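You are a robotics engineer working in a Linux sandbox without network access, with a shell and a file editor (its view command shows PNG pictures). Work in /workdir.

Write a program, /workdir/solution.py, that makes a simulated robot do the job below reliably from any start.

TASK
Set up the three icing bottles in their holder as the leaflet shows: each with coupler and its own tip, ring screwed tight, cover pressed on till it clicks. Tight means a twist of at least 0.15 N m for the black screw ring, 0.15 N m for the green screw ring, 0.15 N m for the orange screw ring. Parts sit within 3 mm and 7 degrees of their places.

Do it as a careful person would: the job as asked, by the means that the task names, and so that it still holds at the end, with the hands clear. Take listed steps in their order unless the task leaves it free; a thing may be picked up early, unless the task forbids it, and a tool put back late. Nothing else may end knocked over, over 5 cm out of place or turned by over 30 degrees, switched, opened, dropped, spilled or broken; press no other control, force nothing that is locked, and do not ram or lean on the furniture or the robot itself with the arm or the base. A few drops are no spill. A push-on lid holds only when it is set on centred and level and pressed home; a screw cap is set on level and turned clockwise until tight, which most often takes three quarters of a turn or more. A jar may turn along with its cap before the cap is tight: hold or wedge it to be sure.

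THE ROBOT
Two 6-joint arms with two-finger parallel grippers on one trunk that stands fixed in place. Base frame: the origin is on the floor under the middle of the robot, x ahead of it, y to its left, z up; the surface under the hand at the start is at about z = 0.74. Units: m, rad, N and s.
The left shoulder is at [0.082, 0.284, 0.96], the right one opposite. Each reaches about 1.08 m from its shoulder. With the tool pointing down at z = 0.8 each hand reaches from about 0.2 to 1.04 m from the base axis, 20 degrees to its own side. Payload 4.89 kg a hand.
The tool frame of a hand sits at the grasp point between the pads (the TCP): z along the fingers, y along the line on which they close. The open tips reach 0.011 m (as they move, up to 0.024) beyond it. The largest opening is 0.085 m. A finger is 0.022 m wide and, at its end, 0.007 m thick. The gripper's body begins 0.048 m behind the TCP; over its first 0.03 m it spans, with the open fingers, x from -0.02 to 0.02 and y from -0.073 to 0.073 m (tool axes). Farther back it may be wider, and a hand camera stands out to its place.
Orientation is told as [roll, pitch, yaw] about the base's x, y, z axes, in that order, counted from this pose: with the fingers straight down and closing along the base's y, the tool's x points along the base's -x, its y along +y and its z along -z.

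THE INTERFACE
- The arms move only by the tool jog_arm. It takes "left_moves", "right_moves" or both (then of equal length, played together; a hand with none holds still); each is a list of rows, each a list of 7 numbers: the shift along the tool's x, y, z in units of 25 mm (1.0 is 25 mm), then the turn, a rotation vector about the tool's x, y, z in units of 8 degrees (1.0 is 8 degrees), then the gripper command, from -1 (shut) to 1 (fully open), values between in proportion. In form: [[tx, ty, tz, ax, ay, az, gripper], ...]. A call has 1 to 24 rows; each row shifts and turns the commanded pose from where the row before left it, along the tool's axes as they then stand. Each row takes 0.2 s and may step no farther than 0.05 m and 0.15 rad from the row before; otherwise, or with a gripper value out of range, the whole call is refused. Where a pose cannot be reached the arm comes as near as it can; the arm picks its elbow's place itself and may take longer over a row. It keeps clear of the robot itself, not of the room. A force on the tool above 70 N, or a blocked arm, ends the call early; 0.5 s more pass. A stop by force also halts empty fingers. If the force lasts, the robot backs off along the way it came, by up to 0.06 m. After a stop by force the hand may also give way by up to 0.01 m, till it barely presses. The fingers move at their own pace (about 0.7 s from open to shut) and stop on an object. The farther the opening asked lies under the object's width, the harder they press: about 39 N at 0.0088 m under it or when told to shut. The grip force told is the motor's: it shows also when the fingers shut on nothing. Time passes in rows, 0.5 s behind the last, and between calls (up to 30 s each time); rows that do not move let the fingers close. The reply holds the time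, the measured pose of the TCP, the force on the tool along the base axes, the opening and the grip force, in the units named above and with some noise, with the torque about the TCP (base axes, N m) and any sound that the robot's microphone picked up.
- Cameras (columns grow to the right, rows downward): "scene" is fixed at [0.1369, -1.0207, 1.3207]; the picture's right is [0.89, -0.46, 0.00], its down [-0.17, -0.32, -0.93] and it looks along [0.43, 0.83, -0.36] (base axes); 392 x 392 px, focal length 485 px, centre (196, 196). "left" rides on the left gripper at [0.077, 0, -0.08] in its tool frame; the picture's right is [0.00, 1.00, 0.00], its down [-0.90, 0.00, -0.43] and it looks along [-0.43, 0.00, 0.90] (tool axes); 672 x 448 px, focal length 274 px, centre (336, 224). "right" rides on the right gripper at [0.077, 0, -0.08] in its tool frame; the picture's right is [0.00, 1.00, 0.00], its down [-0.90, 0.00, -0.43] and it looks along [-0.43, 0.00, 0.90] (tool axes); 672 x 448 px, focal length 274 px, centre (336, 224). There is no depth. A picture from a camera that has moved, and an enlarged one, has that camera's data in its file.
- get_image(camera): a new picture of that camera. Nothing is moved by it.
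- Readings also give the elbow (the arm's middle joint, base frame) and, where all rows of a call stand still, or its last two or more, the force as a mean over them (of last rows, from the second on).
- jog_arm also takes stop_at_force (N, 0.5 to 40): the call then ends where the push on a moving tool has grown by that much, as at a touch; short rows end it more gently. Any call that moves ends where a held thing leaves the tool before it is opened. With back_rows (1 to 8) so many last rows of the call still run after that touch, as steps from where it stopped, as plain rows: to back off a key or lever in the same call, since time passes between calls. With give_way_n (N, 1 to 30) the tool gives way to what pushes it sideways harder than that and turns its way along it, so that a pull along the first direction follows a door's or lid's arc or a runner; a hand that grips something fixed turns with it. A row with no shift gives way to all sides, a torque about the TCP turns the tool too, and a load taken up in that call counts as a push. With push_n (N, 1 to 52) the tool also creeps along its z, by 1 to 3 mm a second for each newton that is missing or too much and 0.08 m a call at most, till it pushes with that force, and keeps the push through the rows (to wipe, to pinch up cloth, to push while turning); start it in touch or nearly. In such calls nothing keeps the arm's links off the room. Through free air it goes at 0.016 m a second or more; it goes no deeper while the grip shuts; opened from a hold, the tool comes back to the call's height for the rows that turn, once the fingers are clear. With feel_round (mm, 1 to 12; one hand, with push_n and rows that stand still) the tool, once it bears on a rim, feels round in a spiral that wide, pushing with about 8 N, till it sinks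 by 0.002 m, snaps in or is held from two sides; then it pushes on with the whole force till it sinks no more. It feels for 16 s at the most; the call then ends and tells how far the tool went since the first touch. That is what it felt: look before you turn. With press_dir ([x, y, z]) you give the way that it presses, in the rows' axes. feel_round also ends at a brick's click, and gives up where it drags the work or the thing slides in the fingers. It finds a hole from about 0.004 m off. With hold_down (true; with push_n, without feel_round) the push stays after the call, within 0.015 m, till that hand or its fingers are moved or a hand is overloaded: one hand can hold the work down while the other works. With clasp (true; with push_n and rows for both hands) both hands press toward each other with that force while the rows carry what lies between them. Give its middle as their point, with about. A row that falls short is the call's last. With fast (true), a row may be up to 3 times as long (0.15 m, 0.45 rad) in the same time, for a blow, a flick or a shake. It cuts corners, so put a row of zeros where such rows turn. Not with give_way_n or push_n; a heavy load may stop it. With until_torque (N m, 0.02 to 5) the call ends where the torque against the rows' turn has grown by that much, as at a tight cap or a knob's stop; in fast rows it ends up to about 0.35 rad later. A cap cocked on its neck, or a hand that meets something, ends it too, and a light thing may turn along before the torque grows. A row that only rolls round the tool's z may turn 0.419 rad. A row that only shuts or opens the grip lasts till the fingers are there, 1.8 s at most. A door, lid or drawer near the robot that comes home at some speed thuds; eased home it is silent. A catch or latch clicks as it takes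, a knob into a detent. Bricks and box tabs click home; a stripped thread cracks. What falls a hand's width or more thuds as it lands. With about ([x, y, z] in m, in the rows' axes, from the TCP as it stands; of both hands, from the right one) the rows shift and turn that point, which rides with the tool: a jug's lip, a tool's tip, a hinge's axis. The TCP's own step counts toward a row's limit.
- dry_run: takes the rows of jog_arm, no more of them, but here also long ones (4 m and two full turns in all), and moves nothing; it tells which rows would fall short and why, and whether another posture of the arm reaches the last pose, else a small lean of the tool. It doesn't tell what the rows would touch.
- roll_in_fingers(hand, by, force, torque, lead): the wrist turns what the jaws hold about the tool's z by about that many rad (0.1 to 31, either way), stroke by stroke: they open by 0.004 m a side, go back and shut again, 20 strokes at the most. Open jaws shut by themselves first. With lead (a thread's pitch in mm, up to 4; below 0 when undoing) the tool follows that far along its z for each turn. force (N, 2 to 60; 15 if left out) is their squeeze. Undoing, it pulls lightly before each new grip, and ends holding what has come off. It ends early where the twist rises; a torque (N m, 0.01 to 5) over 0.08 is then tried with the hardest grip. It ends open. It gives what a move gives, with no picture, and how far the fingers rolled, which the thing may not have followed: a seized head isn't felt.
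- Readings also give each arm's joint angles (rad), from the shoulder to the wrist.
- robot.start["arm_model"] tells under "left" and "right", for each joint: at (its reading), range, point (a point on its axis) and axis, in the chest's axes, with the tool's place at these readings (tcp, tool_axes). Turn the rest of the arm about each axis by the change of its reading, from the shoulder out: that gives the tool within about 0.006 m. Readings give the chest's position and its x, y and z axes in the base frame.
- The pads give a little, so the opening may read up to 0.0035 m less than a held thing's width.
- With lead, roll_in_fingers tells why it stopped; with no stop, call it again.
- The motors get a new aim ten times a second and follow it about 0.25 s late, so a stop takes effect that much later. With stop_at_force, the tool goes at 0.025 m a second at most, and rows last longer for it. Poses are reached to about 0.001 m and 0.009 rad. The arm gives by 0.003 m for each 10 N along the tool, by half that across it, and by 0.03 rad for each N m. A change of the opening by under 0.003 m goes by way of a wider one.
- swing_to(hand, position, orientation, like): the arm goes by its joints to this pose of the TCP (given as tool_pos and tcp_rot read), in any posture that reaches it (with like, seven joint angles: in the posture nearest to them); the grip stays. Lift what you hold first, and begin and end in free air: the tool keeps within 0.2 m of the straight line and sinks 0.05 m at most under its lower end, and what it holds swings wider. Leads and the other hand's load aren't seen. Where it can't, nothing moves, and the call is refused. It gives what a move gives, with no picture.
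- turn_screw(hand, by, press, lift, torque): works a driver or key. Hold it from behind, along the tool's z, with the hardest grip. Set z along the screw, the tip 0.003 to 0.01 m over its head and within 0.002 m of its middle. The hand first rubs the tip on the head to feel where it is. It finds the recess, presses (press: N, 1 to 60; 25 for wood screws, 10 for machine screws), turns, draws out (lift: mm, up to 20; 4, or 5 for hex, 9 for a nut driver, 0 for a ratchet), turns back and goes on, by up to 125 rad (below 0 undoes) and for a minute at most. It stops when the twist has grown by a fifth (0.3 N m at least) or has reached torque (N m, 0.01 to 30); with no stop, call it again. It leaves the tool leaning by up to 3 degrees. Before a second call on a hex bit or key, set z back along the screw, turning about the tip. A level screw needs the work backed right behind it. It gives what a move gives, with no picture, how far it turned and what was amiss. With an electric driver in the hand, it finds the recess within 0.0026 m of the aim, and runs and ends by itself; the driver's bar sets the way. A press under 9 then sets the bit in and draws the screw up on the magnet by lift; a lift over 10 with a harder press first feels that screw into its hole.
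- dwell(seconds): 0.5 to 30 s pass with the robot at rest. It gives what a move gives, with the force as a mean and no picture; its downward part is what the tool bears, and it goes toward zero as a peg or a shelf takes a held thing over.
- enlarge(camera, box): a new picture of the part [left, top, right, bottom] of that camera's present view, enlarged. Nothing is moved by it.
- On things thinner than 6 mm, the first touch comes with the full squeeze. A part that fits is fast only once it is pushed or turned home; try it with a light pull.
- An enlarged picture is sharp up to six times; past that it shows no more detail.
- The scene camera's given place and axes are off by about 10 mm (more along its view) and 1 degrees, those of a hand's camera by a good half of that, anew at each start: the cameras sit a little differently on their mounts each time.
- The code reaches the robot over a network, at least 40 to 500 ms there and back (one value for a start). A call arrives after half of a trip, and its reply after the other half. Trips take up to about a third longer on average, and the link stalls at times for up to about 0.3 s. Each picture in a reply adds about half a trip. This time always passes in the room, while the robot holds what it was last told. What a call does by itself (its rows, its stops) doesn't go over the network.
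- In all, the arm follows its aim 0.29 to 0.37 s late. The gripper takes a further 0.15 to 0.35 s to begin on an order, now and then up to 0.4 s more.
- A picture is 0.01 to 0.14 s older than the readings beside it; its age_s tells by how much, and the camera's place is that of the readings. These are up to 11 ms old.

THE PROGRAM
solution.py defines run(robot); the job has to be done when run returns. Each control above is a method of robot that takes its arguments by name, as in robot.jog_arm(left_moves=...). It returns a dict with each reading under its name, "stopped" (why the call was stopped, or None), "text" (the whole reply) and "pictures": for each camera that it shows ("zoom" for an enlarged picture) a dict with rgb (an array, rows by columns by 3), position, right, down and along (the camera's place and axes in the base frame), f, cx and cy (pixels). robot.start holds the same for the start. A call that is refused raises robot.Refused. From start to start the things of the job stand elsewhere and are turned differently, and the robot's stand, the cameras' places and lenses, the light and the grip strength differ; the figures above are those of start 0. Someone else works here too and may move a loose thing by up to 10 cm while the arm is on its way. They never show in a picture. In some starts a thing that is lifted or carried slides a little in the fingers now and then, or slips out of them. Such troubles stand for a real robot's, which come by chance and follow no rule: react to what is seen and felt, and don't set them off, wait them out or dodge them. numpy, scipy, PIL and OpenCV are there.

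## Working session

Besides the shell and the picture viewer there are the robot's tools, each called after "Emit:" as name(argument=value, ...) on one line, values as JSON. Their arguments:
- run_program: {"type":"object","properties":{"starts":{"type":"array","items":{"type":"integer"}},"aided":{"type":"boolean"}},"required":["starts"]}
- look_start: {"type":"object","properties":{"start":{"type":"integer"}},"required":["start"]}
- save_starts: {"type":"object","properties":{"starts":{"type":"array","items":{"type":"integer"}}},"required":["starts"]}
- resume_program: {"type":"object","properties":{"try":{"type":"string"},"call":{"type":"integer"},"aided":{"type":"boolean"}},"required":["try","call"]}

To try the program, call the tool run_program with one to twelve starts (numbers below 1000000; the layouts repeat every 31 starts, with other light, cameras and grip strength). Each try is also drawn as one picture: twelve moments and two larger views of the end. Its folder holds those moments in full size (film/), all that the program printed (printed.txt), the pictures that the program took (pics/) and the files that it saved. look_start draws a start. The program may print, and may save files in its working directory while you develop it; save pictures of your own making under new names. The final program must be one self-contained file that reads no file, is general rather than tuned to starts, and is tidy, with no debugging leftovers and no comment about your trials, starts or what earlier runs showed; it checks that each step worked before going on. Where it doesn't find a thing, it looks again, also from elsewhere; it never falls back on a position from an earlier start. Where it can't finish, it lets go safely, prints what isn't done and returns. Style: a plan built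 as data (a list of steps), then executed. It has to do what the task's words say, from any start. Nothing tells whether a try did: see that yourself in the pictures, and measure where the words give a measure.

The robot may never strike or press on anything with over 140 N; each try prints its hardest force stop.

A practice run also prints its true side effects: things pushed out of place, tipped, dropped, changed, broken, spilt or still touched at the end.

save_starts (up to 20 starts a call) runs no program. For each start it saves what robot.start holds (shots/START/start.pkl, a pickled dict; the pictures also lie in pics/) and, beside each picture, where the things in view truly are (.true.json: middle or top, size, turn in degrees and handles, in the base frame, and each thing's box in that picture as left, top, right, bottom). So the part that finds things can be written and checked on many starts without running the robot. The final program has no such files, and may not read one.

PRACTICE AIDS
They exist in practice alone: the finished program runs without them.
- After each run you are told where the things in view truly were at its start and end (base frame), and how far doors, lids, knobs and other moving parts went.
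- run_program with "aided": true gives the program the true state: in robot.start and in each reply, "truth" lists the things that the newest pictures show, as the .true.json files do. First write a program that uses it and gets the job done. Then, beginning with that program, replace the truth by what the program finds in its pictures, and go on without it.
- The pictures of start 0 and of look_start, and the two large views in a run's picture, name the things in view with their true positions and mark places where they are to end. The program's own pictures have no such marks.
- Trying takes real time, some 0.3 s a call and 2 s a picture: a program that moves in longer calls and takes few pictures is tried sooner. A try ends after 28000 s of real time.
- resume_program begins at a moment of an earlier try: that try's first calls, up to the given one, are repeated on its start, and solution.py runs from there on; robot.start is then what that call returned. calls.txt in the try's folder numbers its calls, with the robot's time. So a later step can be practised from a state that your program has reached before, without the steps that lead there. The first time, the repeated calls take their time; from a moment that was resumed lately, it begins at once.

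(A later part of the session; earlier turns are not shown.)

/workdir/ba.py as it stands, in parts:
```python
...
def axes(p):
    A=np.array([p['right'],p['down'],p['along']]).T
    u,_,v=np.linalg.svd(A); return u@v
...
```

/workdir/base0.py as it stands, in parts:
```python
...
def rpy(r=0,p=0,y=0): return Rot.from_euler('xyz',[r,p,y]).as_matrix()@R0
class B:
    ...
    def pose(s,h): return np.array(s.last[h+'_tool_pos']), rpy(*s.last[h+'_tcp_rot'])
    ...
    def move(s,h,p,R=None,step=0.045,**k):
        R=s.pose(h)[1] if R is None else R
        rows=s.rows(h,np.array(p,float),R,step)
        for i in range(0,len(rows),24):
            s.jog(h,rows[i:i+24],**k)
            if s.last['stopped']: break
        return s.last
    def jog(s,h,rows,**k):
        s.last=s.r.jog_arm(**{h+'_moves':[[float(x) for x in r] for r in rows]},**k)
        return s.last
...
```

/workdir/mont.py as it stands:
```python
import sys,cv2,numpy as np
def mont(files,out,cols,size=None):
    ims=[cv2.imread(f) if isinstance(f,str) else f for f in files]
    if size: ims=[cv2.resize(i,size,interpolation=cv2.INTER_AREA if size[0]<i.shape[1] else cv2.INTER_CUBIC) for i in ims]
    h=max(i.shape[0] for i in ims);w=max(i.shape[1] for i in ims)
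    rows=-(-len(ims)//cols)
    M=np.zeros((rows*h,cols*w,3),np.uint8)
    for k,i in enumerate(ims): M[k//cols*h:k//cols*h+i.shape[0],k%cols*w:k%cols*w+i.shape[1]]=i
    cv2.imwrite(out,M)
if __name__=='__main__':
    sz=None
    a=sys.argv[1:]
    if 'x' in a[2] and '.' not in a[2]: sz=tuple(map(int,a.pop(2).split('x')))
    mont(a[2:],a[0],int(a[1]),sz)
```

```bash
cd /workdir; cat runs/006*/printed.txt; python3 -c "
import glob,cv2
from mont import mont
mont([cv2.imread(f)[::-1,::-1] for f in sorted(glob.glob('runs/006*/pics/*zoom.png'))],'v/a.png',4,(504,336))"
```

```text
aim [0.566, 0.097, np.float64(0.8221412731082626)]
 fine 6.0 [0.5665, 0.0984, 0.8223] [0.002, 0.005, -0.496] F [0.3, -0.5, -1.1] M [0.0, -0.02, 0.02] w 0.0643 0.1 None {}
 fine 7.0 [0.5652, 0.0962, 0.8222] [0.0, -0.002, -0.485] F [0.4, -0.1, 0.0] M [0.03, 0.01, 0.01] w 0.0643 0.0 None {}
 fine 8.0 [0.5661, 0.097, 0.8221] [-0.002, -0.002, -0.485] F [-0.3, -0.5, 1.0] M [-0.01, 0.0, -0.01] w 0.0643 0.0 None {}
 fine 9.0 [0.5661, 0.097, 0.8221] [-0.002, -0.002, -0.495] F [0.1, -0.2, -0.2] M [-0.04, -0.02, 0.01] w 0.0643 0.0 None {}
grip green icing bottle 11.1 [0.5661, 0.097, 0.8222] [0.004, 0.005, -0.494] F [-0.1, -0.1, 0.5] M [-0.03, -0.01, -0.03] w 0.044 33.1 None {}
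lift 12.7 [0.5657, 0.0984, 0.9895] [-0.004, 0.0, -0.487] F [0.8, 0.3, -1.4] M [0.01, -0.01, 0.01] w 0.044 34.0 None {}
left 24.9 [0.6667, 0.0838, 0.9007] [-0.012, -1.133, -1.564] F [-0.1, -0.1, -0.4] M [0.01, 0.01, -0.02] w 0.0851 0.0 None {}
  truth hover4 [('bottle holder', [0.666, -0.062, 0.768], -90.0, 0, [0.752, 0.784]), ('green icing bottle', [0.667, -0.062, 0.842], -180.0, 0, [0.796, 0.888])]
down 31.8 [0.6668, -0.0618, 0.8507] [0.002, -0.002, 1.567] F [0.8, -0.3, -2.1] M [-0.02, 0.0, -0.03] w 0.044 33.5 stopped in row 7 (right hand): the force on the tool changed by as much as was asked; the commanded pose now lies on the row's line, as far along as the tool got {'stopped in row 7 (right hand)': "the force on the tool changed by as much as was asked; the commanded pose now lies on the row's line, as far along as the tool got"}
  truth down4 [('bottle holder', [0.666, -0.062, 0.768], -90.0, 0, [0.752, 0.784]), ('green icing bottle', [0.667, -0.062, 0.827], -180.0, 0, [0.781, 0.873])]
  truth done4 [('bottle holder', [0.666, -0.062, 0.768], -90.0, 0, [0.752, 0.784]), ('green icing bottle', [0.666, -0.062, 0.806], 179.0, 0, [0.76, 0.852])]
aim [0.542, -0.096, np.float64(0.78346850006802)]
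 fine 42.8 [0.5427, -0.0966, 0.7834] [0.0, 0.004, -0.002] F [0.3, -0.7, 0.9] M [0.01, 0.0, 0.0] w 0.0471 0.1 None {}
 fine 43.8 [0.5418, -0.0959, 0.784] [0.005, -0.004, -0.002] F [0.8, -0.2, -0.7] M [0.0, -0.01, 0.02] w 0.0471 0.1 None {}
 fine 44.7 [0.5418, -0.0959, 0.784] [0.0, 0.003, -0.002] F [-0.8, 0.5, 0.0] M [0.02, 0.0, 0.01] w 0.0471 0.0 None {}
 fine 45.7 [0.5424, -0.0966, 0.783] [-0.007, -0.002, 0.007] F [0.2, -0.3, -0.4] M [0.01, 0.01, -0.01] w 0.0471 0.0 None {}
grip tip coupler 47.3 [0.5424, -0.0965, 0.7831] [-0.007, -0.002, 0.007] F [-0.2, 0.1, -0.1] M [-0.02, 0.01, -0.01] w 0.0263 26.1 None {}
lift 49.2 [0.5401, -0.097, 0.992] [0.002, -0.002, -0.002] F [-0.4, 0.5, 0.2] M [-0.01, 0.02, 0.01] w 0.0263 26.1 None {}
  truth hover8 [('bottle holder', [0.666, -0.062, 0.768], -90.0, 0, [0.752, 0.784]), ('green icing bottle', [0.666, -0.062, 0.806], 179.0, 0, [0.76, 0.852]), ('tip coupler', [0.667, -0.062, 0.875], 14.0, 0, [0.863, 0.886])]
down 59.7 [0.6665, -0.0612, 0.8756] [0.002, 0.006, 1.564] F [0.6, -0.4, 0.5] M [0.0, -0.02, -0.03] w 0.0263 26.3 stopped in row 9 (right hand): the force on the tool changed by as much as was asked; the commanded pose now lies on the row's line, as far along as the tool got {'stopped in row 9 (right hand)': "the force on the tool changed by as much as was asked; the commanded pose now lies on the row's line, as far along as the tool got"}
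  truth down8 [('bottle holder', [0.666, -0.062, 0.768], -90.0, 0, [0.752, 0.784]), ('green icing bottle', [0.666, -0.062, 0.806], 179.0, 0, [0.76, 0.852]), ('tip coupler', [0.666, -0.062, 0.856], 14.0, 1, [0.845, 0.868])]
  truth done8 [('bottle holder', [0.666, -0.062, 0.768], -90.0, 0, [0.752, 0.784]), ('green icing bottle', [0.666, -0.062, 0.806], 179.0, 0, [0.76, 0.852]), ('tip coupler', [0.666, -0.062, 0.855], 13.0, 0, [0.844, 0.867])]
aim [0.809, -0.096, np.float64(0.7794052262429128)]
 fine 71.1 [0.8103, -0.0966, 0.7776] [0.003, -0.005, -0.007] F [0.6, -1.3, -0.1] M [0.01, -0.01, 0.01] w 0.0383 0.1 None {}
 fine 72.1 [0.8088, -0.0966, 0.7796] [-0.002, 0.0, 0.002] F [1.3, 0.7, 0.5] M [-0.03, 0.02, 0.0] w 0.0383 0.1 None {}
 fine 73.0 [0.8088, -0.0967, 0.7797] [-0.002, 0.0, 0.002] F [-0.4, 0.1, 0.1] M [-0.01, 0.02, 0.02] w 0.0383 0.1 None {}
 fine 74.1 [0.8088, -0.0967, 0.7796] [-0.002, 0.0, 0.002] F [0.6, 0.1, -0.3] M [0.04, -0.07, 0.03] w 0.0383 0.0 None {}
grip gold grass tip 75.7 [0.8088, -0.0966, 0.7796] [-0.002, 0.0, 0.002] F [-0.7, 0.2, -0.3] M [-0.02, 0.01, 0.0] w 0.0125 0.0 None {}
lift 77.4 [0.8045, -0.0975, 0.9915] [0.005, 0.0, -0.007] F [0.3, -0.1, 0.2] M [0.0, 0.02, 0.01] w 0.0125 0.1 None {}
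  truth hover6 [('bottle holder', [0.666, -0.062, 0.768], -90.0, 0, [0.752, 0.784]), ('green icing bottle', [0.666, -0.062, 0.806], 179.0, 0, [0.76, 0.852]), ('tip coupler', [0.666, -0.062, 0.855], 13.0, 0, [0.844, 0.867])]
down 87.7 [0.6661, -0.0631, 0.8845] [0.0, -0.002, 1.564] F [-0.6, 0.5, 0.1] M [-0.01, 0.04, -0.04] w 0.0128 0.9 stopped in row 9 (right hand): the force on the tool changed by as much as was asked; the commanded pose now lies on the row's line, as far along as the tool got {'stopped in row 9 (right hand)': "the force on the tool changed by as much as was asked; the commanded pose now lies on the row's line, as far along as the tool got"}
  truth down6 [('bottle holder', [0.666, -0.062, 0.768], -90.0, 0, [0.752, 0.784]), ('green icing bottle', [0.666, -0.062, 0.806], 179.0, 0, [0.76, 0.852]), ('tip coupler', [0.666, -0.062, 0.86], 12.0, 0, [0.848, 0.871])]
  truth done6 [('bottle holder', [0.666, -0.062, 0.768], -90.0, 0, [0.752, 0.784]), ('green icing bottle', [0.666, -0.062, 0.806], 179.0, 0, [0.76, 0.852]), ('tip coupler', [0.666, -0.062, 0.855], 11.0, 0, [0.844, 0.867])]
aim [0.829, -0.306, np.float64(0.7780572029270102)]
 fine 98.5 [0.8286, -0.3061, 0.7768] [0.004, 0.0, -0.005] F [0.4, 0.2, -0.3] M [-0.02, -0.01, 0.01] w 0.0575 0.2 None {}
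 fine 99.5 [0.8281, -0.3061, 0.7787] [-0.007, 0.0, 0.002] F [-0.3, 0.4, -0.1] M [-0.01, 0.0, -0.01] w 0.0575 0.1 None {}
 fine 100.5 [0.829, -0.3056, 0.7787] [0.007, -0.002, 0.002] F [-0.5, 0.7, 0.6] M [0.03, 0.01, 0.01] w 0.0575 0.2 None {}
 fine 101.4 [0.8289, -0.3057, 0.7776] [0.002, 0.005, 0.002] F [-1.1, -0.2, -0.8] M [-0.04, 0.03, -0.03] w 0.0575 0.0 None {}
grip green screw ring 103.6 [0.8289, -0.3056, 0.7778] [-0.007, 0.0, 0.002] F [0.3, 0.4, -0.1] M [-0.01, -0.01, 0.02] w 0.036 27.3 None {}
lift 105.4 [0.8287, -0.3051, 0.991] [0.0, 0.002, -0.007] F [0.5, -0.7, 0.0] M [-0.01, 0.05, 0.0] w 0.036 26.9 None {}
  truth hover12 [('bottle holder', [0.666, -0.062, 0.768], -90.0, 0, [0.752, 0.784]), ('green icing bottle', [0.666, -0.062, 0.806], 179.0, 0, [0.76, 0.852]), ('tip coupler', [0.666, -0.062, 0.855], 11.0, 0, [0.844, 0.867]), ('green screw ring', [0.666, -0.061, 0.901], 164.0, 0, [0.89, 0.913])]
down 117.1 [0.666, -0.0612, 0.878] [0.0, -0.004, 1.558] F [1.0, 0.8, 1.7] M [-0.04, 0.03, 0.01] w 0.036 27.6 stopped in row 16 (right hand): the force on the tool changed by as much as was asked; the commanded pose now lies on the row's line, as far along as the tool got {'stopped in row 16 (right hand)': "the force on the tool changed by as much as was asked; the commanded pose now lies on the row's line, as far along as the tool got"}
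  truth down12 [('bottle holder', [0.666, -0.062, 0.768], -90.0, 0, [0.752, 0.784]), ('green icing bottle', [0.666, -0.062, 0.806], 179.0, 0, [0.76, 0.852]), ('tip coupler', [0.666, -0.062, 0.855], 11.0, 0, [0.844, 0.867]), ('green screw ring', [0.666, -0.061, 0.863], 164.0, 0, [0.852, 0.874])]
roll 162.2 [0.6663, -0.0617, 0.8745] [-0.006, -0.005, -1.012] F [0.3, 0.8, -0.2] M [-0.01, 0.03, -0.01] w 0.0545 0.1 None {'fingers rolled': 12.008, 'strokes': 5}
time_s: 162.2
left_tool_pos: [0.6665, 0.0838, 0.9007]
left_tcp_rot: [-0.014, -1.133, -1.562]
left_force: [-0.6, 0.0, 0.4]
left_mean force: [0.03, 0.08, -0.14]
left_moment: [-0.03, -0.03, -0.01]
left_opening: 0.0851
left_gripper_force: 0.2
left_joint angles: [-0.028, 0.62, 0.0, 1.803, 2.347, 0.44, -1.648]
left_elbow: [0.3064, 0.4197, 1.3038]
right_tool_pos: [0.6663, -0.0617, 0.8745]
right_tcp_rot: [-0.006, -0.005, -1.012]
right_force: [0.3, 0.8, -0.2]
right_mean force: [-0.08, -0.1, 0.11]
right_moment: [-0.01, 0.03, -0.01]
right_opening: 0.0545
right_gripper_force: 0.1
right_joint angles: [0.346, 0.625, 0.0, 1.445, 2.065, 1.578, 1.356]
right_elbow: [0.2901, -0.3273, 1.3011]
chest position: [-0.0, -0.0001, 0.96]
chest axes: [[1.0, 0.0, 0.0], [0.0, 1.0, 0.0], [0.0, 0.0, 1.0]]
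fingers rolled: 12.008
strokes: 5
  truth rolled [('bottle holder', [0.666, -0.062, 0.768], -90.0, 0, [0.752, 0.784]), ('green icing bottle', [0.666, -0.062, 0.806], 178.0, 0, [0.76, 0.852]), ('tip coupler', [0.666, -0.062, 0.855], 6.0, 0, [0.844, 0.867]), ('green screw ring', [0.666, -0.062, 0.857], -162.0, 0, [0.846, 0.868])]
  truth done12 [('bottle holder', [0.666, -0.062, 0.768], -90.0, 0, [0.752, 0.784]), ('green icing bottle', [0.666, -0.062, 0.806], 178.0, 0, [0.76, 0.852]), ('tip coupler', [0.666, -0.062, 0.855], 6.0, 0, [0.844, 0.867]), ('green screw ring', [0.666, -0.062, 0.857], -162.0, 0, [0.846, 0.868])]
aim [0.711, -0.362, np.float64(0.7787429290749077)]
 fine 176.8 [0.7119, -0.3596, 0.7786] [-0.003, 0.0, -0.002] F [-0.4, -1.1, -0.1] M [-0.03, 0.02, 0.02] w 0.0503 0.0 None {}
 fine 177.8 [0.711, -0.3628, 0.7788] [0.003, 0.004, 0.009] F [0.1, -0.1, 0.4] M [0.02, -0.03, 0.01] w 0.0503 0.0 None {}
 fine 178.8 [0.7098, -0.3617, 0.7787] [-0.001, -0.002, -0.004] F [0.4, -1.4, 0.4] M [0.02, 0.01, 0.02] w 0.0503 0.0 None {}
 fine 179.8 [0.7107, -0.3621, 0.7785] [-0.001, -0.002, -0.004] F [0.9, 0.6, -0.2] M [0.01, 0.05, 0.05] w 0.0503 0.0 None {}
grip green tip cover 181.9 [0.7107, -0.3622, 0.7784] [-0.001, -0.002, -0.004] F [-0.1, 0.7, 0.0] M [-0.01, 0.02, 0.0] w 0.0303 33.7 None {}
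lift 183.7 [0.7078, -0.3616, 0.9897] [0.005, 0.0, 0.005] F [1.2, -0.2, -0.3] M [0.0, 0.01, -0.01] w 0.0303 34.1 None {}
  truth hover13 [('bottle holder', [0.666, -0.062, 0.768], -90.0, 0, [0.752, 0.784]), ('green icing bottle', [0.666, -0.062, 0.806], 178.0, 0, [0.76, 0.852]), ('tip coupler', [0.666, -0.062, 0.855], 6.0, 0, [0.844, 0.867]), ('green screw ring', [0.666, -0.062, 0.857], -162.0, 0, [0.846, 0.868]), ('green tip cover', [0.667, -0.062, 0.91], -80.0, 1, [0.892, 0.927])]
down 194.5 [0.6674, -0.0619, 0.8949] [-0.004, -0.004, 1.562] F [-0.2, -0.2, 1.7] M [0.0, 0.02, -0.01] w 0.0303 33.8 stopped in row 10 (right hand): the force on the tool changed by as much as was asked; the commanded pose now lies on the row's line, as far along as the tool got {'stopped in row 10 (right hand)': "the force on the tool changed by as much as was asked; the commanded pose now lies on the row's line, as far along as the tool got"}
  truth down13 [('bottle holder', [0.666, -0.062, 0.768], -90.0, 0, [0.752, 0.784]), ('green icing bottle', [0.666, -0.062, 0.806], 178.0, 0, [0.76, 0.852]), ('tip coupler', [0.666, -0.062, 0.855], 6.0, 0, [0.844, 0.867]), ('green screw ring', [0.666, -0.062, 0.857], -162.0, 0, [0.846, 0.868]), ('green tip cover', [0.668, -0.061, 0.886], -80.0, 0, [0.868, 0.903])]
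push 197.7 [0.6686, -0.0602, 0.8923] [-0.006, -0.006, 1.562] F [-0.7, -0.1, 25.2] M [-0.09, 0.36, 0.0] w 0.0303 34.5 None {}
time_s: 197.7
left_tool_pos: [0.6662, 0.0836, 0.9008]
left_tcp_rot: [-0.014, -1.133, -1.564]
left_force: [0.4, -0.1, 0.6]
left_mean force: [0.0, 0.15, 0.03]
left_moment: [-0.01, 0.04, 0.03]
left_opening: 0.0851
left_gripper_force: 0.1
left_joint angles: [-0.028, 0.62, 0.0, 1.803, 2.347, 0.44, -1.648]
left_elbow: [0.3064, 0.4197, 1.3038]
right_tool_pos: [0.6686, -0.0602, 0.8923]
right_tcp_rot: [-0.006, -0.006, 1.562]
right_force: [-0.7, -0.1, 25.2]
right_mean force: [-1.8, -0.4, 20.98]
right_moment: [-0.09, 0.36, 0.0]
right_opening: 0.0303
right_gripper_force: 34.5
right_joint angles: [0.342, 0.607, 0.0, 1.428, 2.04, 1.567, -1.22]
right_elbow: [0.2866, -0.3319, 1.3099]
right joints allow a turn about the tool's z of: [4.189, -1.745]
chest position: [-0.0005, -0.0001, 0.96]
chest axes: [[1.0, 0.0, 0.0006], [0.0, 1.0, 0.0], [-0.0006, 0.0, 1.0]]
  truth pushed [('bottle holder', [0.666, -0.062, 0.768], -90.0, 0, [0.752, 0.784]), ('green icing bottle', [0.666, -0.062, 0.806], 178.0, 0, [0.76, 0.852]), ('tip coupler', [0.666, -0.062, 0.855], 6.0, 0, [0.844, 0.867]), ('green screw ring', [0.666, -0.062, 0.857], -162.0, 0, [0.846, 0.868]), ('green tip cover', [0.669, -0.06, 0.884], -78.0, 4, [0.866, 0.903])]
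  truth done13 [('bottle holder', [0.666, -0.062, 0.768], -90.0, 0, [0.752, 0.784]), ('green icing bottle', [0.666, -0.062, 0.806], 178.0, 0, [0.76, 0.852]), ('tip coupler', [0.666, -0.062, 0.855], 6.0, 0, [0.844, 0.867]), ('green screw ring', [0.666, -0.062, 0.857], -162.0, 0, [0.846, 0.868]), ('green tip cover', [0.671, -0.057, 0.883], -78.0, 15, [0.861, 0.906])]
```

View /workdir/v/a.png

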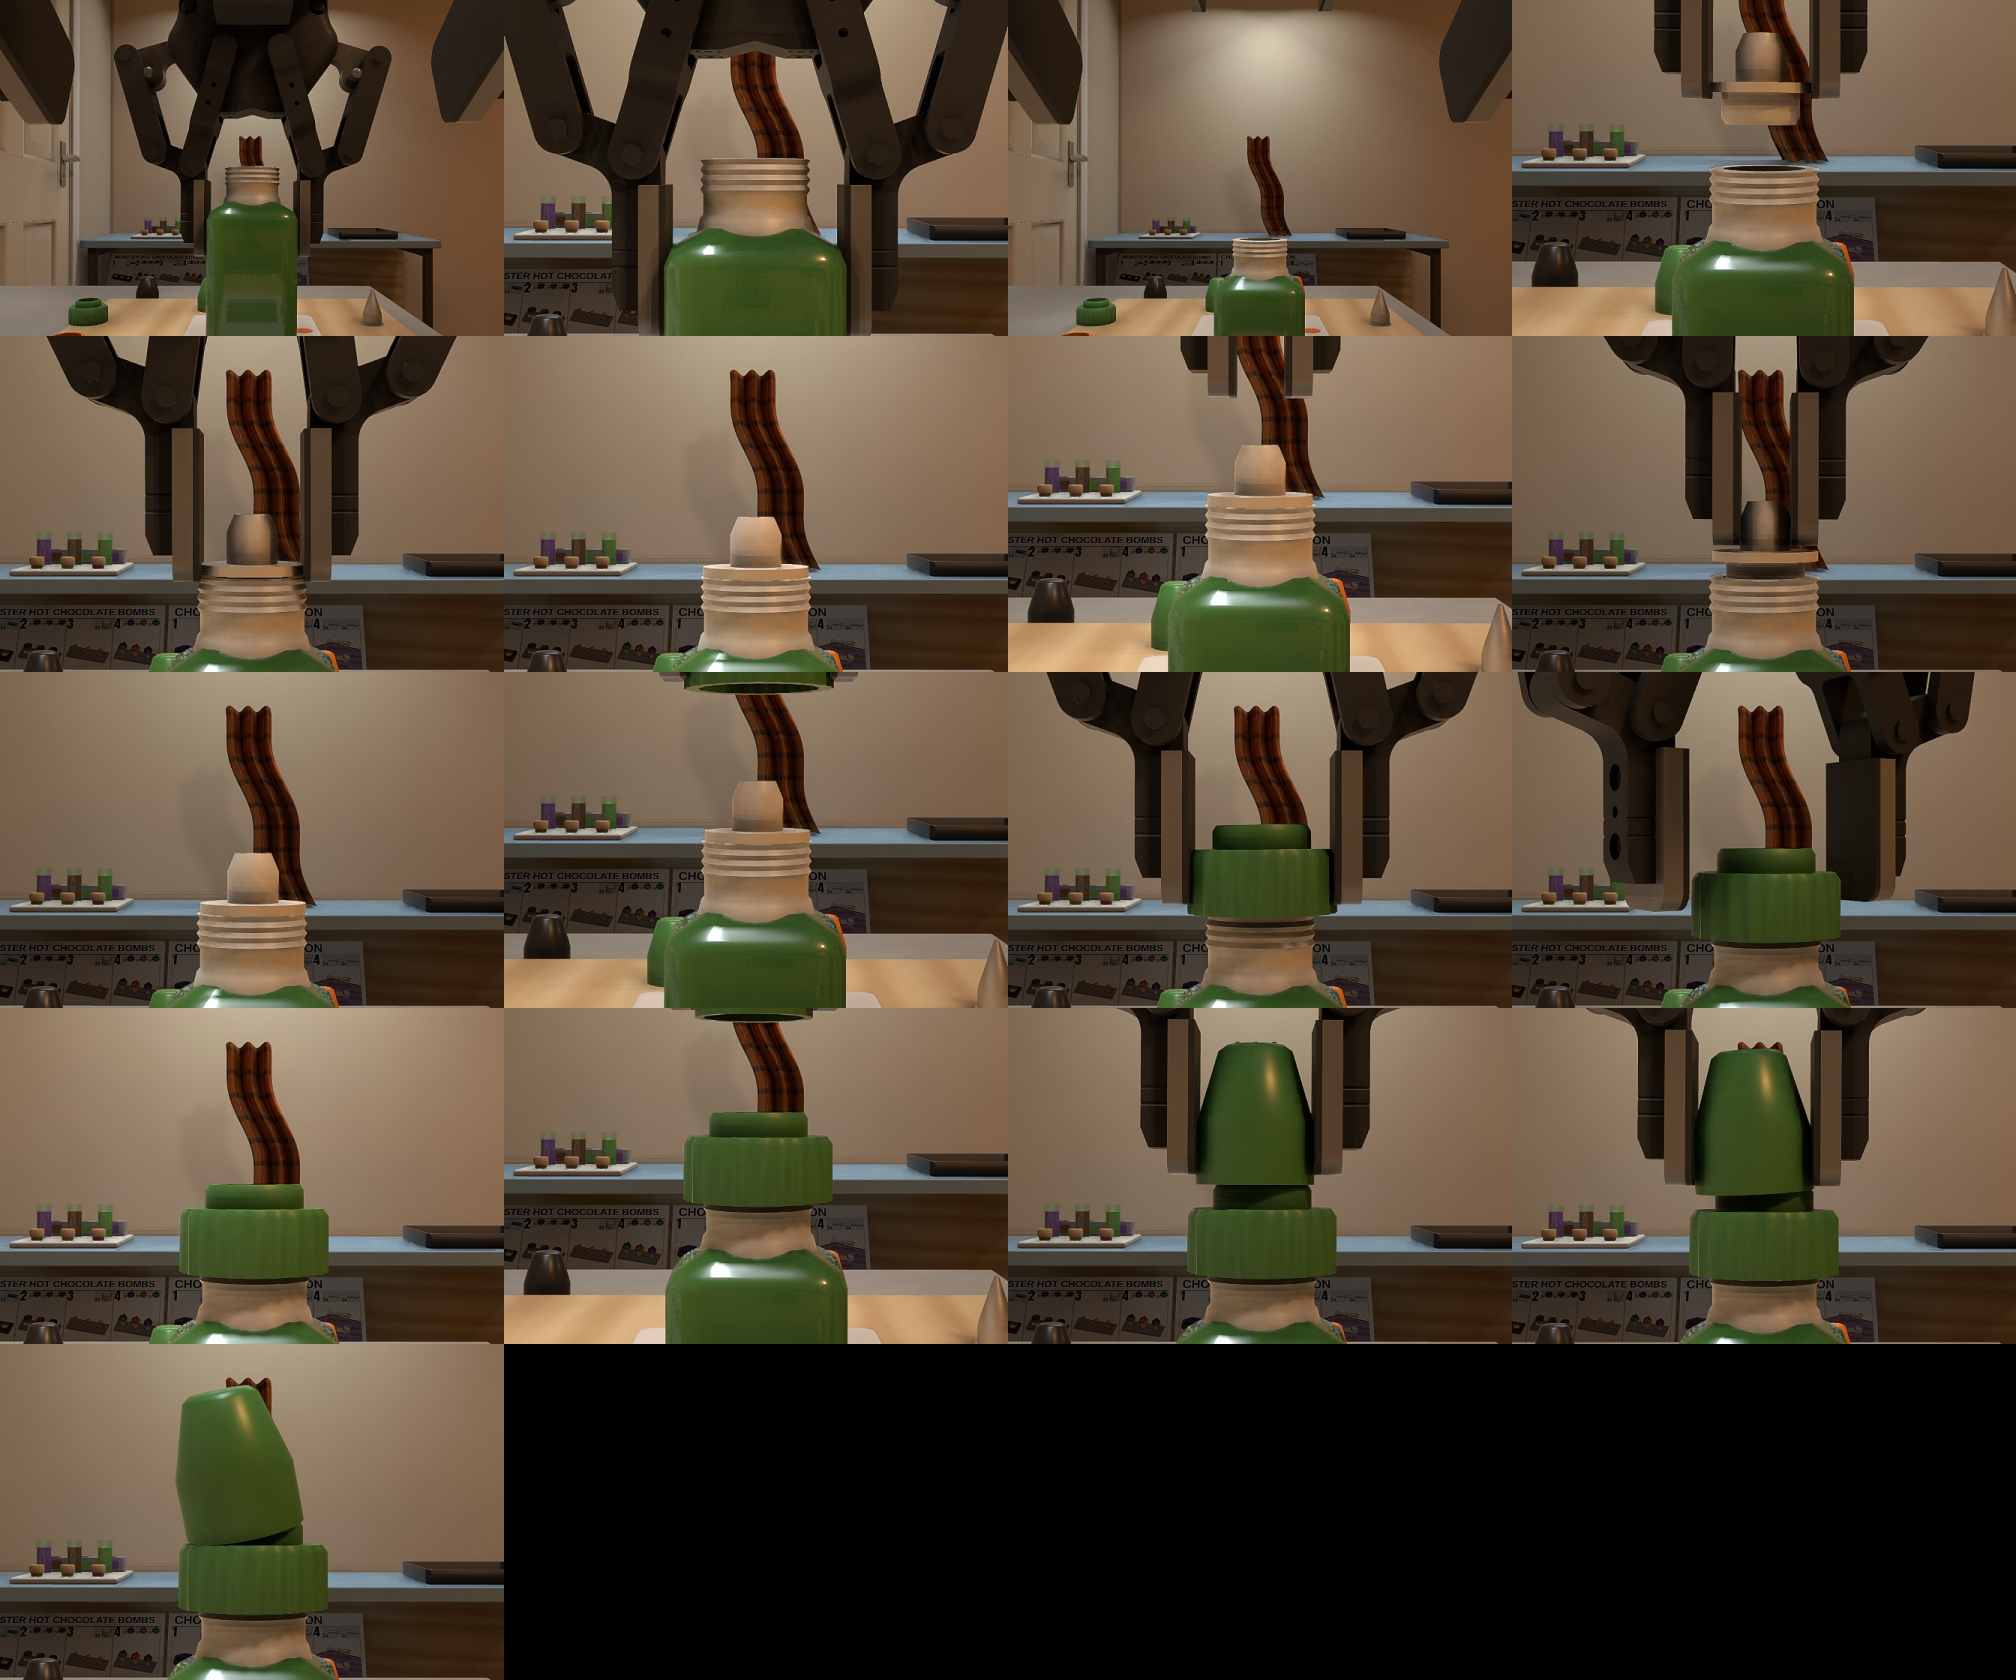

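```bash
cd /workdir; cat base0.py > solution.py; cat >> solution.py <<'E'
def run(robot):
    b=B(robot); h='right'; np.set_printoptions(precision=1,suppress=True,linewidth=200)
    b.move(h,[.65,-.1,1.0],rpy())
    out=open('o.txt','w')
    def test(name,rows,n=8,**k):
        D=[]
        for i in range(n):
            p,R=b.pose(h); b.jog(h,[[r[0]/25,r[1]/25,r[2]/25,*(np.degrees(np.array(r[3:6] if len(r)>3 else [0,0,0])/1000)/8),1] for r in rows],**k); q,S=b.pose(h)
            D.append(np.r_[R.T@(q-p)*1e3,Rot.from_matrix(R.T@S).as_rotvec()*1e3])
        print(name,file=out); print(np.array(D).T,file=out); out.flush()
    test('zero',[[0,0,0]],5)
    test('x.2',[[.2,0,0]],10)
    test('x.5',[[.5,0,0]])
    test('x.9',[[.9,0,0]])
    test('x1.5',[[-1.5,0,0]])
    test('z3',[[0,0,3]])
    test('z10x1',[[0,0,-1]]*10)
    test('z10x.3',[[0,0,.3]]*10)
    test('z10 force',[[0,0,10]],stop_at_force=5)
    test('out back .3',[[0,0,3],[.3,0,-3]])
    test('z5+zeros',[[0,0,5],[0,0,0],[0,0,0]])
    test('rot3',[[0,0,0,3,0,0]])
E
```

```text
(no output)
```

Emit:
run_program(starts=[29], aided=true)

```text
start 29: the program ran to its end; ended at 129 s after 96 calls; force stops 0; side effects: none; picture: runs/007_start29/film.png
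truly, at the start (base frame, m): bottle holder middle [0.666, -0.062, 0.768], turned -90.0 degrees; black icing bottle middle [0.878, 0.223, 0.786], turned 78.0 degrees; tip coupler middle [0.611, 0.339, 0.763], turned -96.0 degrees; silver round tip middle [0.547, -0.298, 0.769], turned 123.0 degrees; green icing bottle middle [0.566, 0.097, 0.798], turned 62.0 degrees; tip coupler middle [0.686, 0.367, 0.751], turned -88.0 degrees; gold grass tip middle [0.809, -0.096, 0.765], turned -64.0 degrees; orange icing bottle middle [0.537, 0.268, 0.798], turned -68.0 degrees; tip coupler middle [0.542, -0.096, 0.763], turned -75.0 degrees; pink star tip middle [0.856, -0.116, 0.757], turned 35.0 degrees; black screw ring middle [0.683, -0.238, 0.763], turned 168.0 degrees; black tip cover middle [0.801, -0.455, 0.757], turned 85.0 degrees; green screw ring middle [0.829, -0.306, 0.763], turned 74.0 degrees; green tip cover middle [0.711, -0.362, 0.769], turned -171.0 degrees; orange screw ring middle [0.8, -0.17, 0.763], turned 62.0 degrees; orange tip cover middle [0.621, -0.456, 0.757], turned -85.0 degrees
truly, at the end (base frame, m): bottle holder middle [0.666, -0.062, 0.768], turned -90.0 degrees; black icing bottle middle [0.878, 0.223, 0.786], turned 78.0 degrees; tip coupler middle [0.611, 0.339, 0.763], turned -96.0 degrees; silver round tip middle [0.547, -0.298, 0.769], turned 123.0 degrees; green icing bottle middle [0.566, 0.097, 0.798], turned 62.0 degrees; tip coupler middle [0.686, 0.367, 0.751], turned -88.0 degrees; gold grass tip middle [0.809, -0.096, 0.765], turned -64.0 degrees; orange icing bottle middle [0.537, 0.268, 0.798], turned -68.0 degrees; tip coupler middle [0.542, -0.096, 0.763], turned -75.0 degrees; pink star tip middle [0.856, -0.116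, 0.757], turned 35.0 degrees; black screw ring middle [0.683, -0.238, 0.763], turned 168.0 degrees; black tip cover middle [0.801, -0.455, 0.757], turned 85.0 degrees; green screw ring middle [0.829, -0.306, 0.763], turned 74.0 degrees; green tip cover middle [0.711, -0.362, 0.769], turned -171.0 degrees; orange screw ring middle [0.8, -0.17, 0.763], turned 62.0 degrees; orange tip cover middle [0.621, -0.456, 0.757], turned -85.0 degrees
```

```bash
cd /workdir; cat runs/007*/o.txt
```

```text
zero
[[-0.   0.   0.   0.   0. ]
 [ 0.  -0.1  0.   0.   0. ]
 [ 0.2 -0.1  0.   0.   0. ]
 [-2.   0.   0.   0.   0. ]
 [-3.   0.   0.   0.   0. ]
 [ 0.   0.   0.   0.   0. ]]
x.2
[[-0.8 -0.4  0.   0.   0.6  0.1  0.   0.8  0.   0. ]
 [-0.9 -0.6 -0.1  0.   0.6  0.   0.  -0.6  0.   0. ]
 [ 0.   0.1  0.   0.  -0.1  0.   0.   0.1  0.1  0. ]
 [ 0.   0.   0.   0.   0.   0.   0.   0.   0.   0. ]
 [ 0.   0.   0.   0.   0.   0.   0.   0.   0.   0. ]
 [ 0.   0.   0.   0.   0.   0.   0.   0.   0.   0. ]]
x.5
[[ 0.7  0.1  0.6  0.9  0.   0.   1.2  0. ]
 [-0.4 -0.1  1.  -0.8  0.   0.   0.3  0. ]
 [-0.2  0.1  0.  -0.2  0.1  0.  -0.1  0.1]
 [ 0.   0.   0.   0.   0.   0.   0.   0. ]
 [ 0.   0.   0.   0.   0.   0.   0.   0. ]
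 [ 0.   0.   0.   0.   0.   0.   0.   0. ]]
x.9
[[ 1.8  0.7  0.9  1.4 -0.1  1.3  1.5  0. ]
 [ 0.  -0.4 -0.9  0.3 -0.1  0.2  0.5 -0.1]
 [ 0.1 -0.3  0.5  0.1  0.  -0.1 -0.1  0.1]
 [ 0.   0.   0.   0.   0.   0.   0.   0. ]
 [ 0.   0.   0.   0.   0.   0.   0.   0. ]
 [ 0.   0.   0.   0.   0.   0.   0.   0. ]]
x1.5
[[-0.9 -1.6 -2.2 -1.5 -1.3 -1.4 -2.  -1.4]
 [ 0.4  0.1 -0.1 -0.1 -0.4  0.  -0.3  1.2]
 [-0.1  0.1 -0.4  0.   0.3  0.1  0.9  0. ]
 [ 0.   0.   0.   0.   0.   0.   0.   0. ]
 [ 0.   0.   0.   0.   0.   0.   0.   0. ]
 [ 0.   0.   0.   0.   0.   0.   0.   0. ]]
z3
[[ 0.2  0.9 -1.   0.   1.1  0.1 -0.2 -0.1]
 [ 0.1 -0.8  0.7 -0.3 -0.5  0.1 -0.2  0.1]
 [ 2.6  2.6  3.9  2.1  2.9  3.2  3.   3.2]
 [ 0.   0.   0.   0.   0.   0.   0.   0. ]
 [ 0.   0.   0.   0.   0.   0.   0.   0. ]
 [ 0.   0.   0.   0.   0.   0.   0.   0. ]]
z10x1
[[  0.1  -0.3  -0.1  -0.1   0.4  -0.3   0.2   0.2]
 [  1.3  -0.9   0.    0.    0.5  -0.9   0.6   0. ]
 [-10.  -10.6  -9.9  -9.9 -10.4  -9.9 -10.5  -9.5]
 [  0.    0.    0.    0.    0.    0.    0.    0. ]
 [  0.    0.    0.    0.    0.    0.    0.    0. ]
 [  0.    0.    0.    0.    0.    0.    0.    0. ]]
z10x.3
[[-1.1  1.2 -0.7  0.1  0.5 -0.6  0.1  0.7]
 [ 0.5 -0.7 -0.6 -0.1  0.7 -0.7  0.1  0.3]
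 [ 3.   3.2  3.5  3.2  2.   4.2  1.8  3.1]
 [ 0.   0.   0.   0.   0.   0.   0.   0. ]
 [ 0.   0.   0.   0.   0.   0.   0.   0. ]
 [ 0.   0.   0.   0.   0.   0.   0.   0. ]]
z10 force
[[ 0.5 -0.8 -0.4  0.1 -0.7 -0.2  1.2 -0.2]
 [ 1.1 -0.3 -0.8  0.   0.5 -0.2 -0.1 -0.2]
 [10.4  9.6 10.6  9.3 10.1 10.4  9.5 10.4]
 [ 0.   0.   0.   0.   0.   0.   0.   0. ]
 [ 0.   0.   0.   0.   0.   0.   0.   0. ]
 [ 0.   0.   0.   0.   0.   0.   0.   0. ]]
out back .3
[[ 0.4  1.  -0.8  0.7  0.6 -0.7  1.7 -0.1]
 [ 1.  -0.9  0.4 -0.6  0.9 -0.8 -0.1  0. ]
 [ 0.7  0.  -0.7  0.1  0.  -0.4  0.1  0. ]
 [ 0.   0.   0.   0.   0.   0.   0.   0. ]
 [ 0.   0.   0.   0.   0.   0.   0.   0. ]
 [ 0.   0.   0.   0.   0.   0.   0.   0. ]]
z5+zeros
[[-0.9  0.   0.1 -0.2  0.2  0.6 -0.1  0.8]
 [ 0.5  0.1  0.   0.2 -0.4 -0.1  0.1 -0.9]
 [ 5.1  4.4  5.4  5.   5.   5.4  5.1  4.1]
 [ 0.   0.   0.   0.   0.   0.   0.   0. ]
 [ 0.   0.   0.   0.   0.   0.   0.   0. ]
 [ 0.   0.   0.   0.   0.   0.   0.   0. ]]
rot3
[[-0.6  0.   0.  -0.   0.  -0.5  0.1  0. ]
 [ 0.8  0.   0.   0.1 -0.  -0.9  0.1  0. ]
 [ 1.  -0.1  0.   0.1 -0.1 -1.   0.2  0. ]
 [ 0.   0.  13.   0.   0.   6.   0.   0. ]
 [ 0.   0.   1.   0.   0.  -5.   0.   0. ]
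 [ 0.   0.  -0.   0.   0.   0.1  0.   0. ]]
```

```bash
cd /workdir; cat > geo.py <<'E'
import pickle,cv2,numpy as np
from scipy.spatial.transform import Rotation as Rot
from ba import axes
from mont import mont
def cal(p,x):
    x=np.array(x)/1e3; A=axes(p); return p['position']+A@x[:3],A@Rot.from_rotvec(x[3:]).as_matrix()
def side(p,x,o,ax,z0,z1,W=24,S=12):
    C,A=cal(p,x); o=np.array(o); ax=np.array(ax,float); u=np.cross(o-C,ax);u/=np.linalg.norm(u)
    a,z=np.meshgrid(np.arange(-W*S,W*S)/S,z1-np.arange((z1-z0)*S)/S)
    X=o+a[...,None]*u/1e3+z[...,None]*ax/1e3; q=(X-C)@A; uv=(q[...,:2]/q[...,2:]*p['f']+[p['cx']-.5,p['cy']-.5]).astype(np.float32)
    im=cv2.remap(np.ascontiguousarray(p['rgb'][...,::-1]),uv[...,0],uv[...,1],cv2.INTER_CUBIC)
    for zz in range(z0,z1):
        for aa in range(-W,W):
            if zz%2==0 and aa%2==0: cv2.circle(im,((aa+W)*S,(z1-zz)*S),2 if zz%10==0 and aa%10==0 else 1 if zz%10==0 or aa%10==0 else 0,(255,255,0),-1)
        if zz%10==0: cv2.putText(im,str(zz),(2,(z1-zz)*S+4),0,.45,(255,255,255))
    return im
if __name__=='__main__':
    P={p['n']:p for p in pickle.load(open('runs/006_start29/P.pkl','rb'))}
    L=[.92,4.76,.1,1.23,-.86,8.82]; Z=[0,0,1]
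    Q=pickle.load(open('runs/005_start3/P.pkl','rb')); R=[5.16,4.06,3.28,6.71,-8.49,3.28]
    def lying(i,tilt,az):
        t=np.radians(tilt);a=np.radians(az);ax=np.array([np.sin(t)*np.cos(a),np.sin(t)*np.sin(a),np.cos(t)])
        return side(Q[i],R,Q[i]['t']['centre']-.017*ax,ax,-6,40,20)
    mont([side(P['done8'],L,[.6663,-.062,.76],Z,64,110,20),side(P['hover8'],L,[.6663,-.062,.8635],Z,-20,26,20),side(P['done12'],L,[.6663,-.062,.846],Z,-16,30,20),side(P['down13'],L,[.6678,-.061,.868],Z,-8,38,20),
     side(Q[4],R,[.574,-.234,.752],Z,-6,40,20),lying(1,108,181),lying(3,101,-108),side(P['hover13'],L,[.6763,-.062,.76],Z,44,90,20)],'v/a.png',4)
E
python3 geo.py
```

```text
(no output)
```

View /workdir/v/a.png

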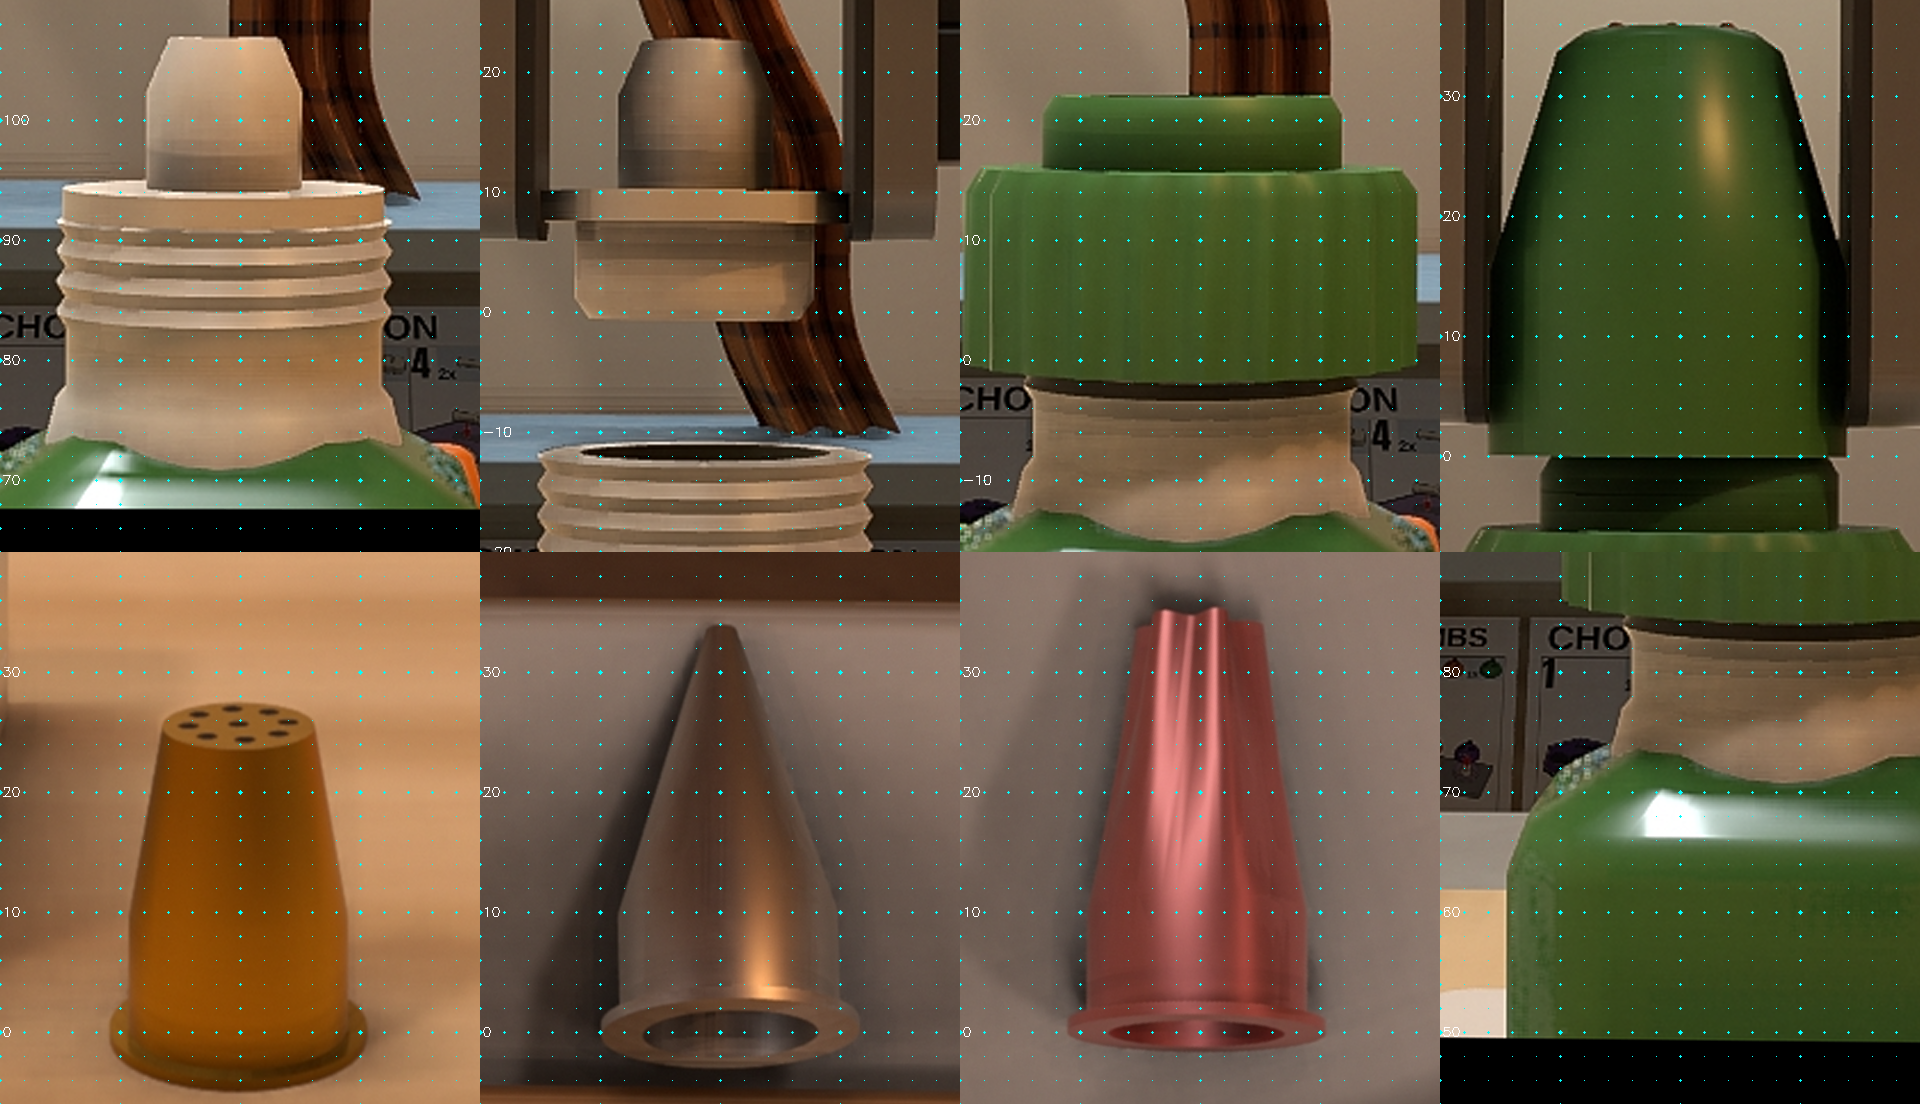

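```bash
cd /workdir; cat > t.py <<'E'
import pickle,numpy as np
from ba import axes
from scipy.spatial.transform import Rotation as Rot
np.set_printoptions(precision=2,suppress=True,linewidth=200)
M=np.array([[0,1,0],[-.9032,0,-.4292],[-.4292,0,.9032]]).T
for f in ('runs/004_start29/P.pkl','runs/004_start3/P.pkl'):
  P=pickle.load(open(f,'rb'))
  for h in ('left','right'):
    D=np.array([np.r_[p['tool'][1].T@(p['position']-p['tool'][0]),Rot.from_matrix(M.T@p['tool'][1].T@axes(p)).as_rotvec()]*1e3 for p in P if p['hand']==h])
    print(D.mean(0),D.std(0))
for p in pickle.load(open('runs/006_start29/P.pkl','rb'))[:12:2]: print(p['n'],p['tool'][0]*1e3,p['position']*1e3,p['along']*1e3,p['f'],p['cx'],p['cy'],p['rgb'].shape)
E
python3 t.py; python3 -c "
import glob,cv2
from mont import mont
f=sorted(glob.glob('runs/006*/pics/*right.png'))
mont([f[i] for i in (1,3,4,6,10,13)],'v/a.png',3)"
```

```text
[ 76.48  -0.05 -80.03  -1.14   0.41  -0.35] [0.51 0.58 0.22 0.84 0.58 0.38]
[ 76.63   0.04 -79.48  -0.82   0.6   -0.41] [0.25 0.38 0.22 0.66 0.77 0.71]
[ 76.53  -0.04 -80.05  -1.39  -0.24  -0.29] [0.35 0.54 0.25 0.67 0.43 0.6 ]
[ 76.55   0.03 -79.49  -1.13  -0.05  -0.47] [0.36 0.29 0.22 0.59 0.52 0.6 ]
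hover4 [666.5 -61.8 866.3] [668.  188.6 864.9] [   -4.  -1000.      5.3] 658.1 336.0 178.4 (448, 672, 3)
down4 [666.8 -61.8 850.7] [668.  188.5 864.9] [   -4.  -1000.      5.3] 1316.2 336.0 226.4 (448, 672, 3)
done4 [665.2 -61.6 989.4] [667.9 188.5 864.9] [   -4.1 -1000.      5.2] 658.1 336.0 178.4 (448, 672, 3)
hover8 [667.2 -61.6 894. ] [667.9 188.5 864.9] [   -4.1 -1000.      5.2] 1316.2 336.0 322.4 (448, 672, 3)
down8 [666.5 -61.2 875.6] [667.9 188.6 864.9] [   -4.  -1000.      5.3] 1316.2 336.0 226.4 (448, 672, 3)
done8 [667.8 -63.1 989.3] [667.9 188.5 864.9] [   -4.1 -1000.      5.3] 1316.2 336.0 226.4 (448, 672, 3)
```

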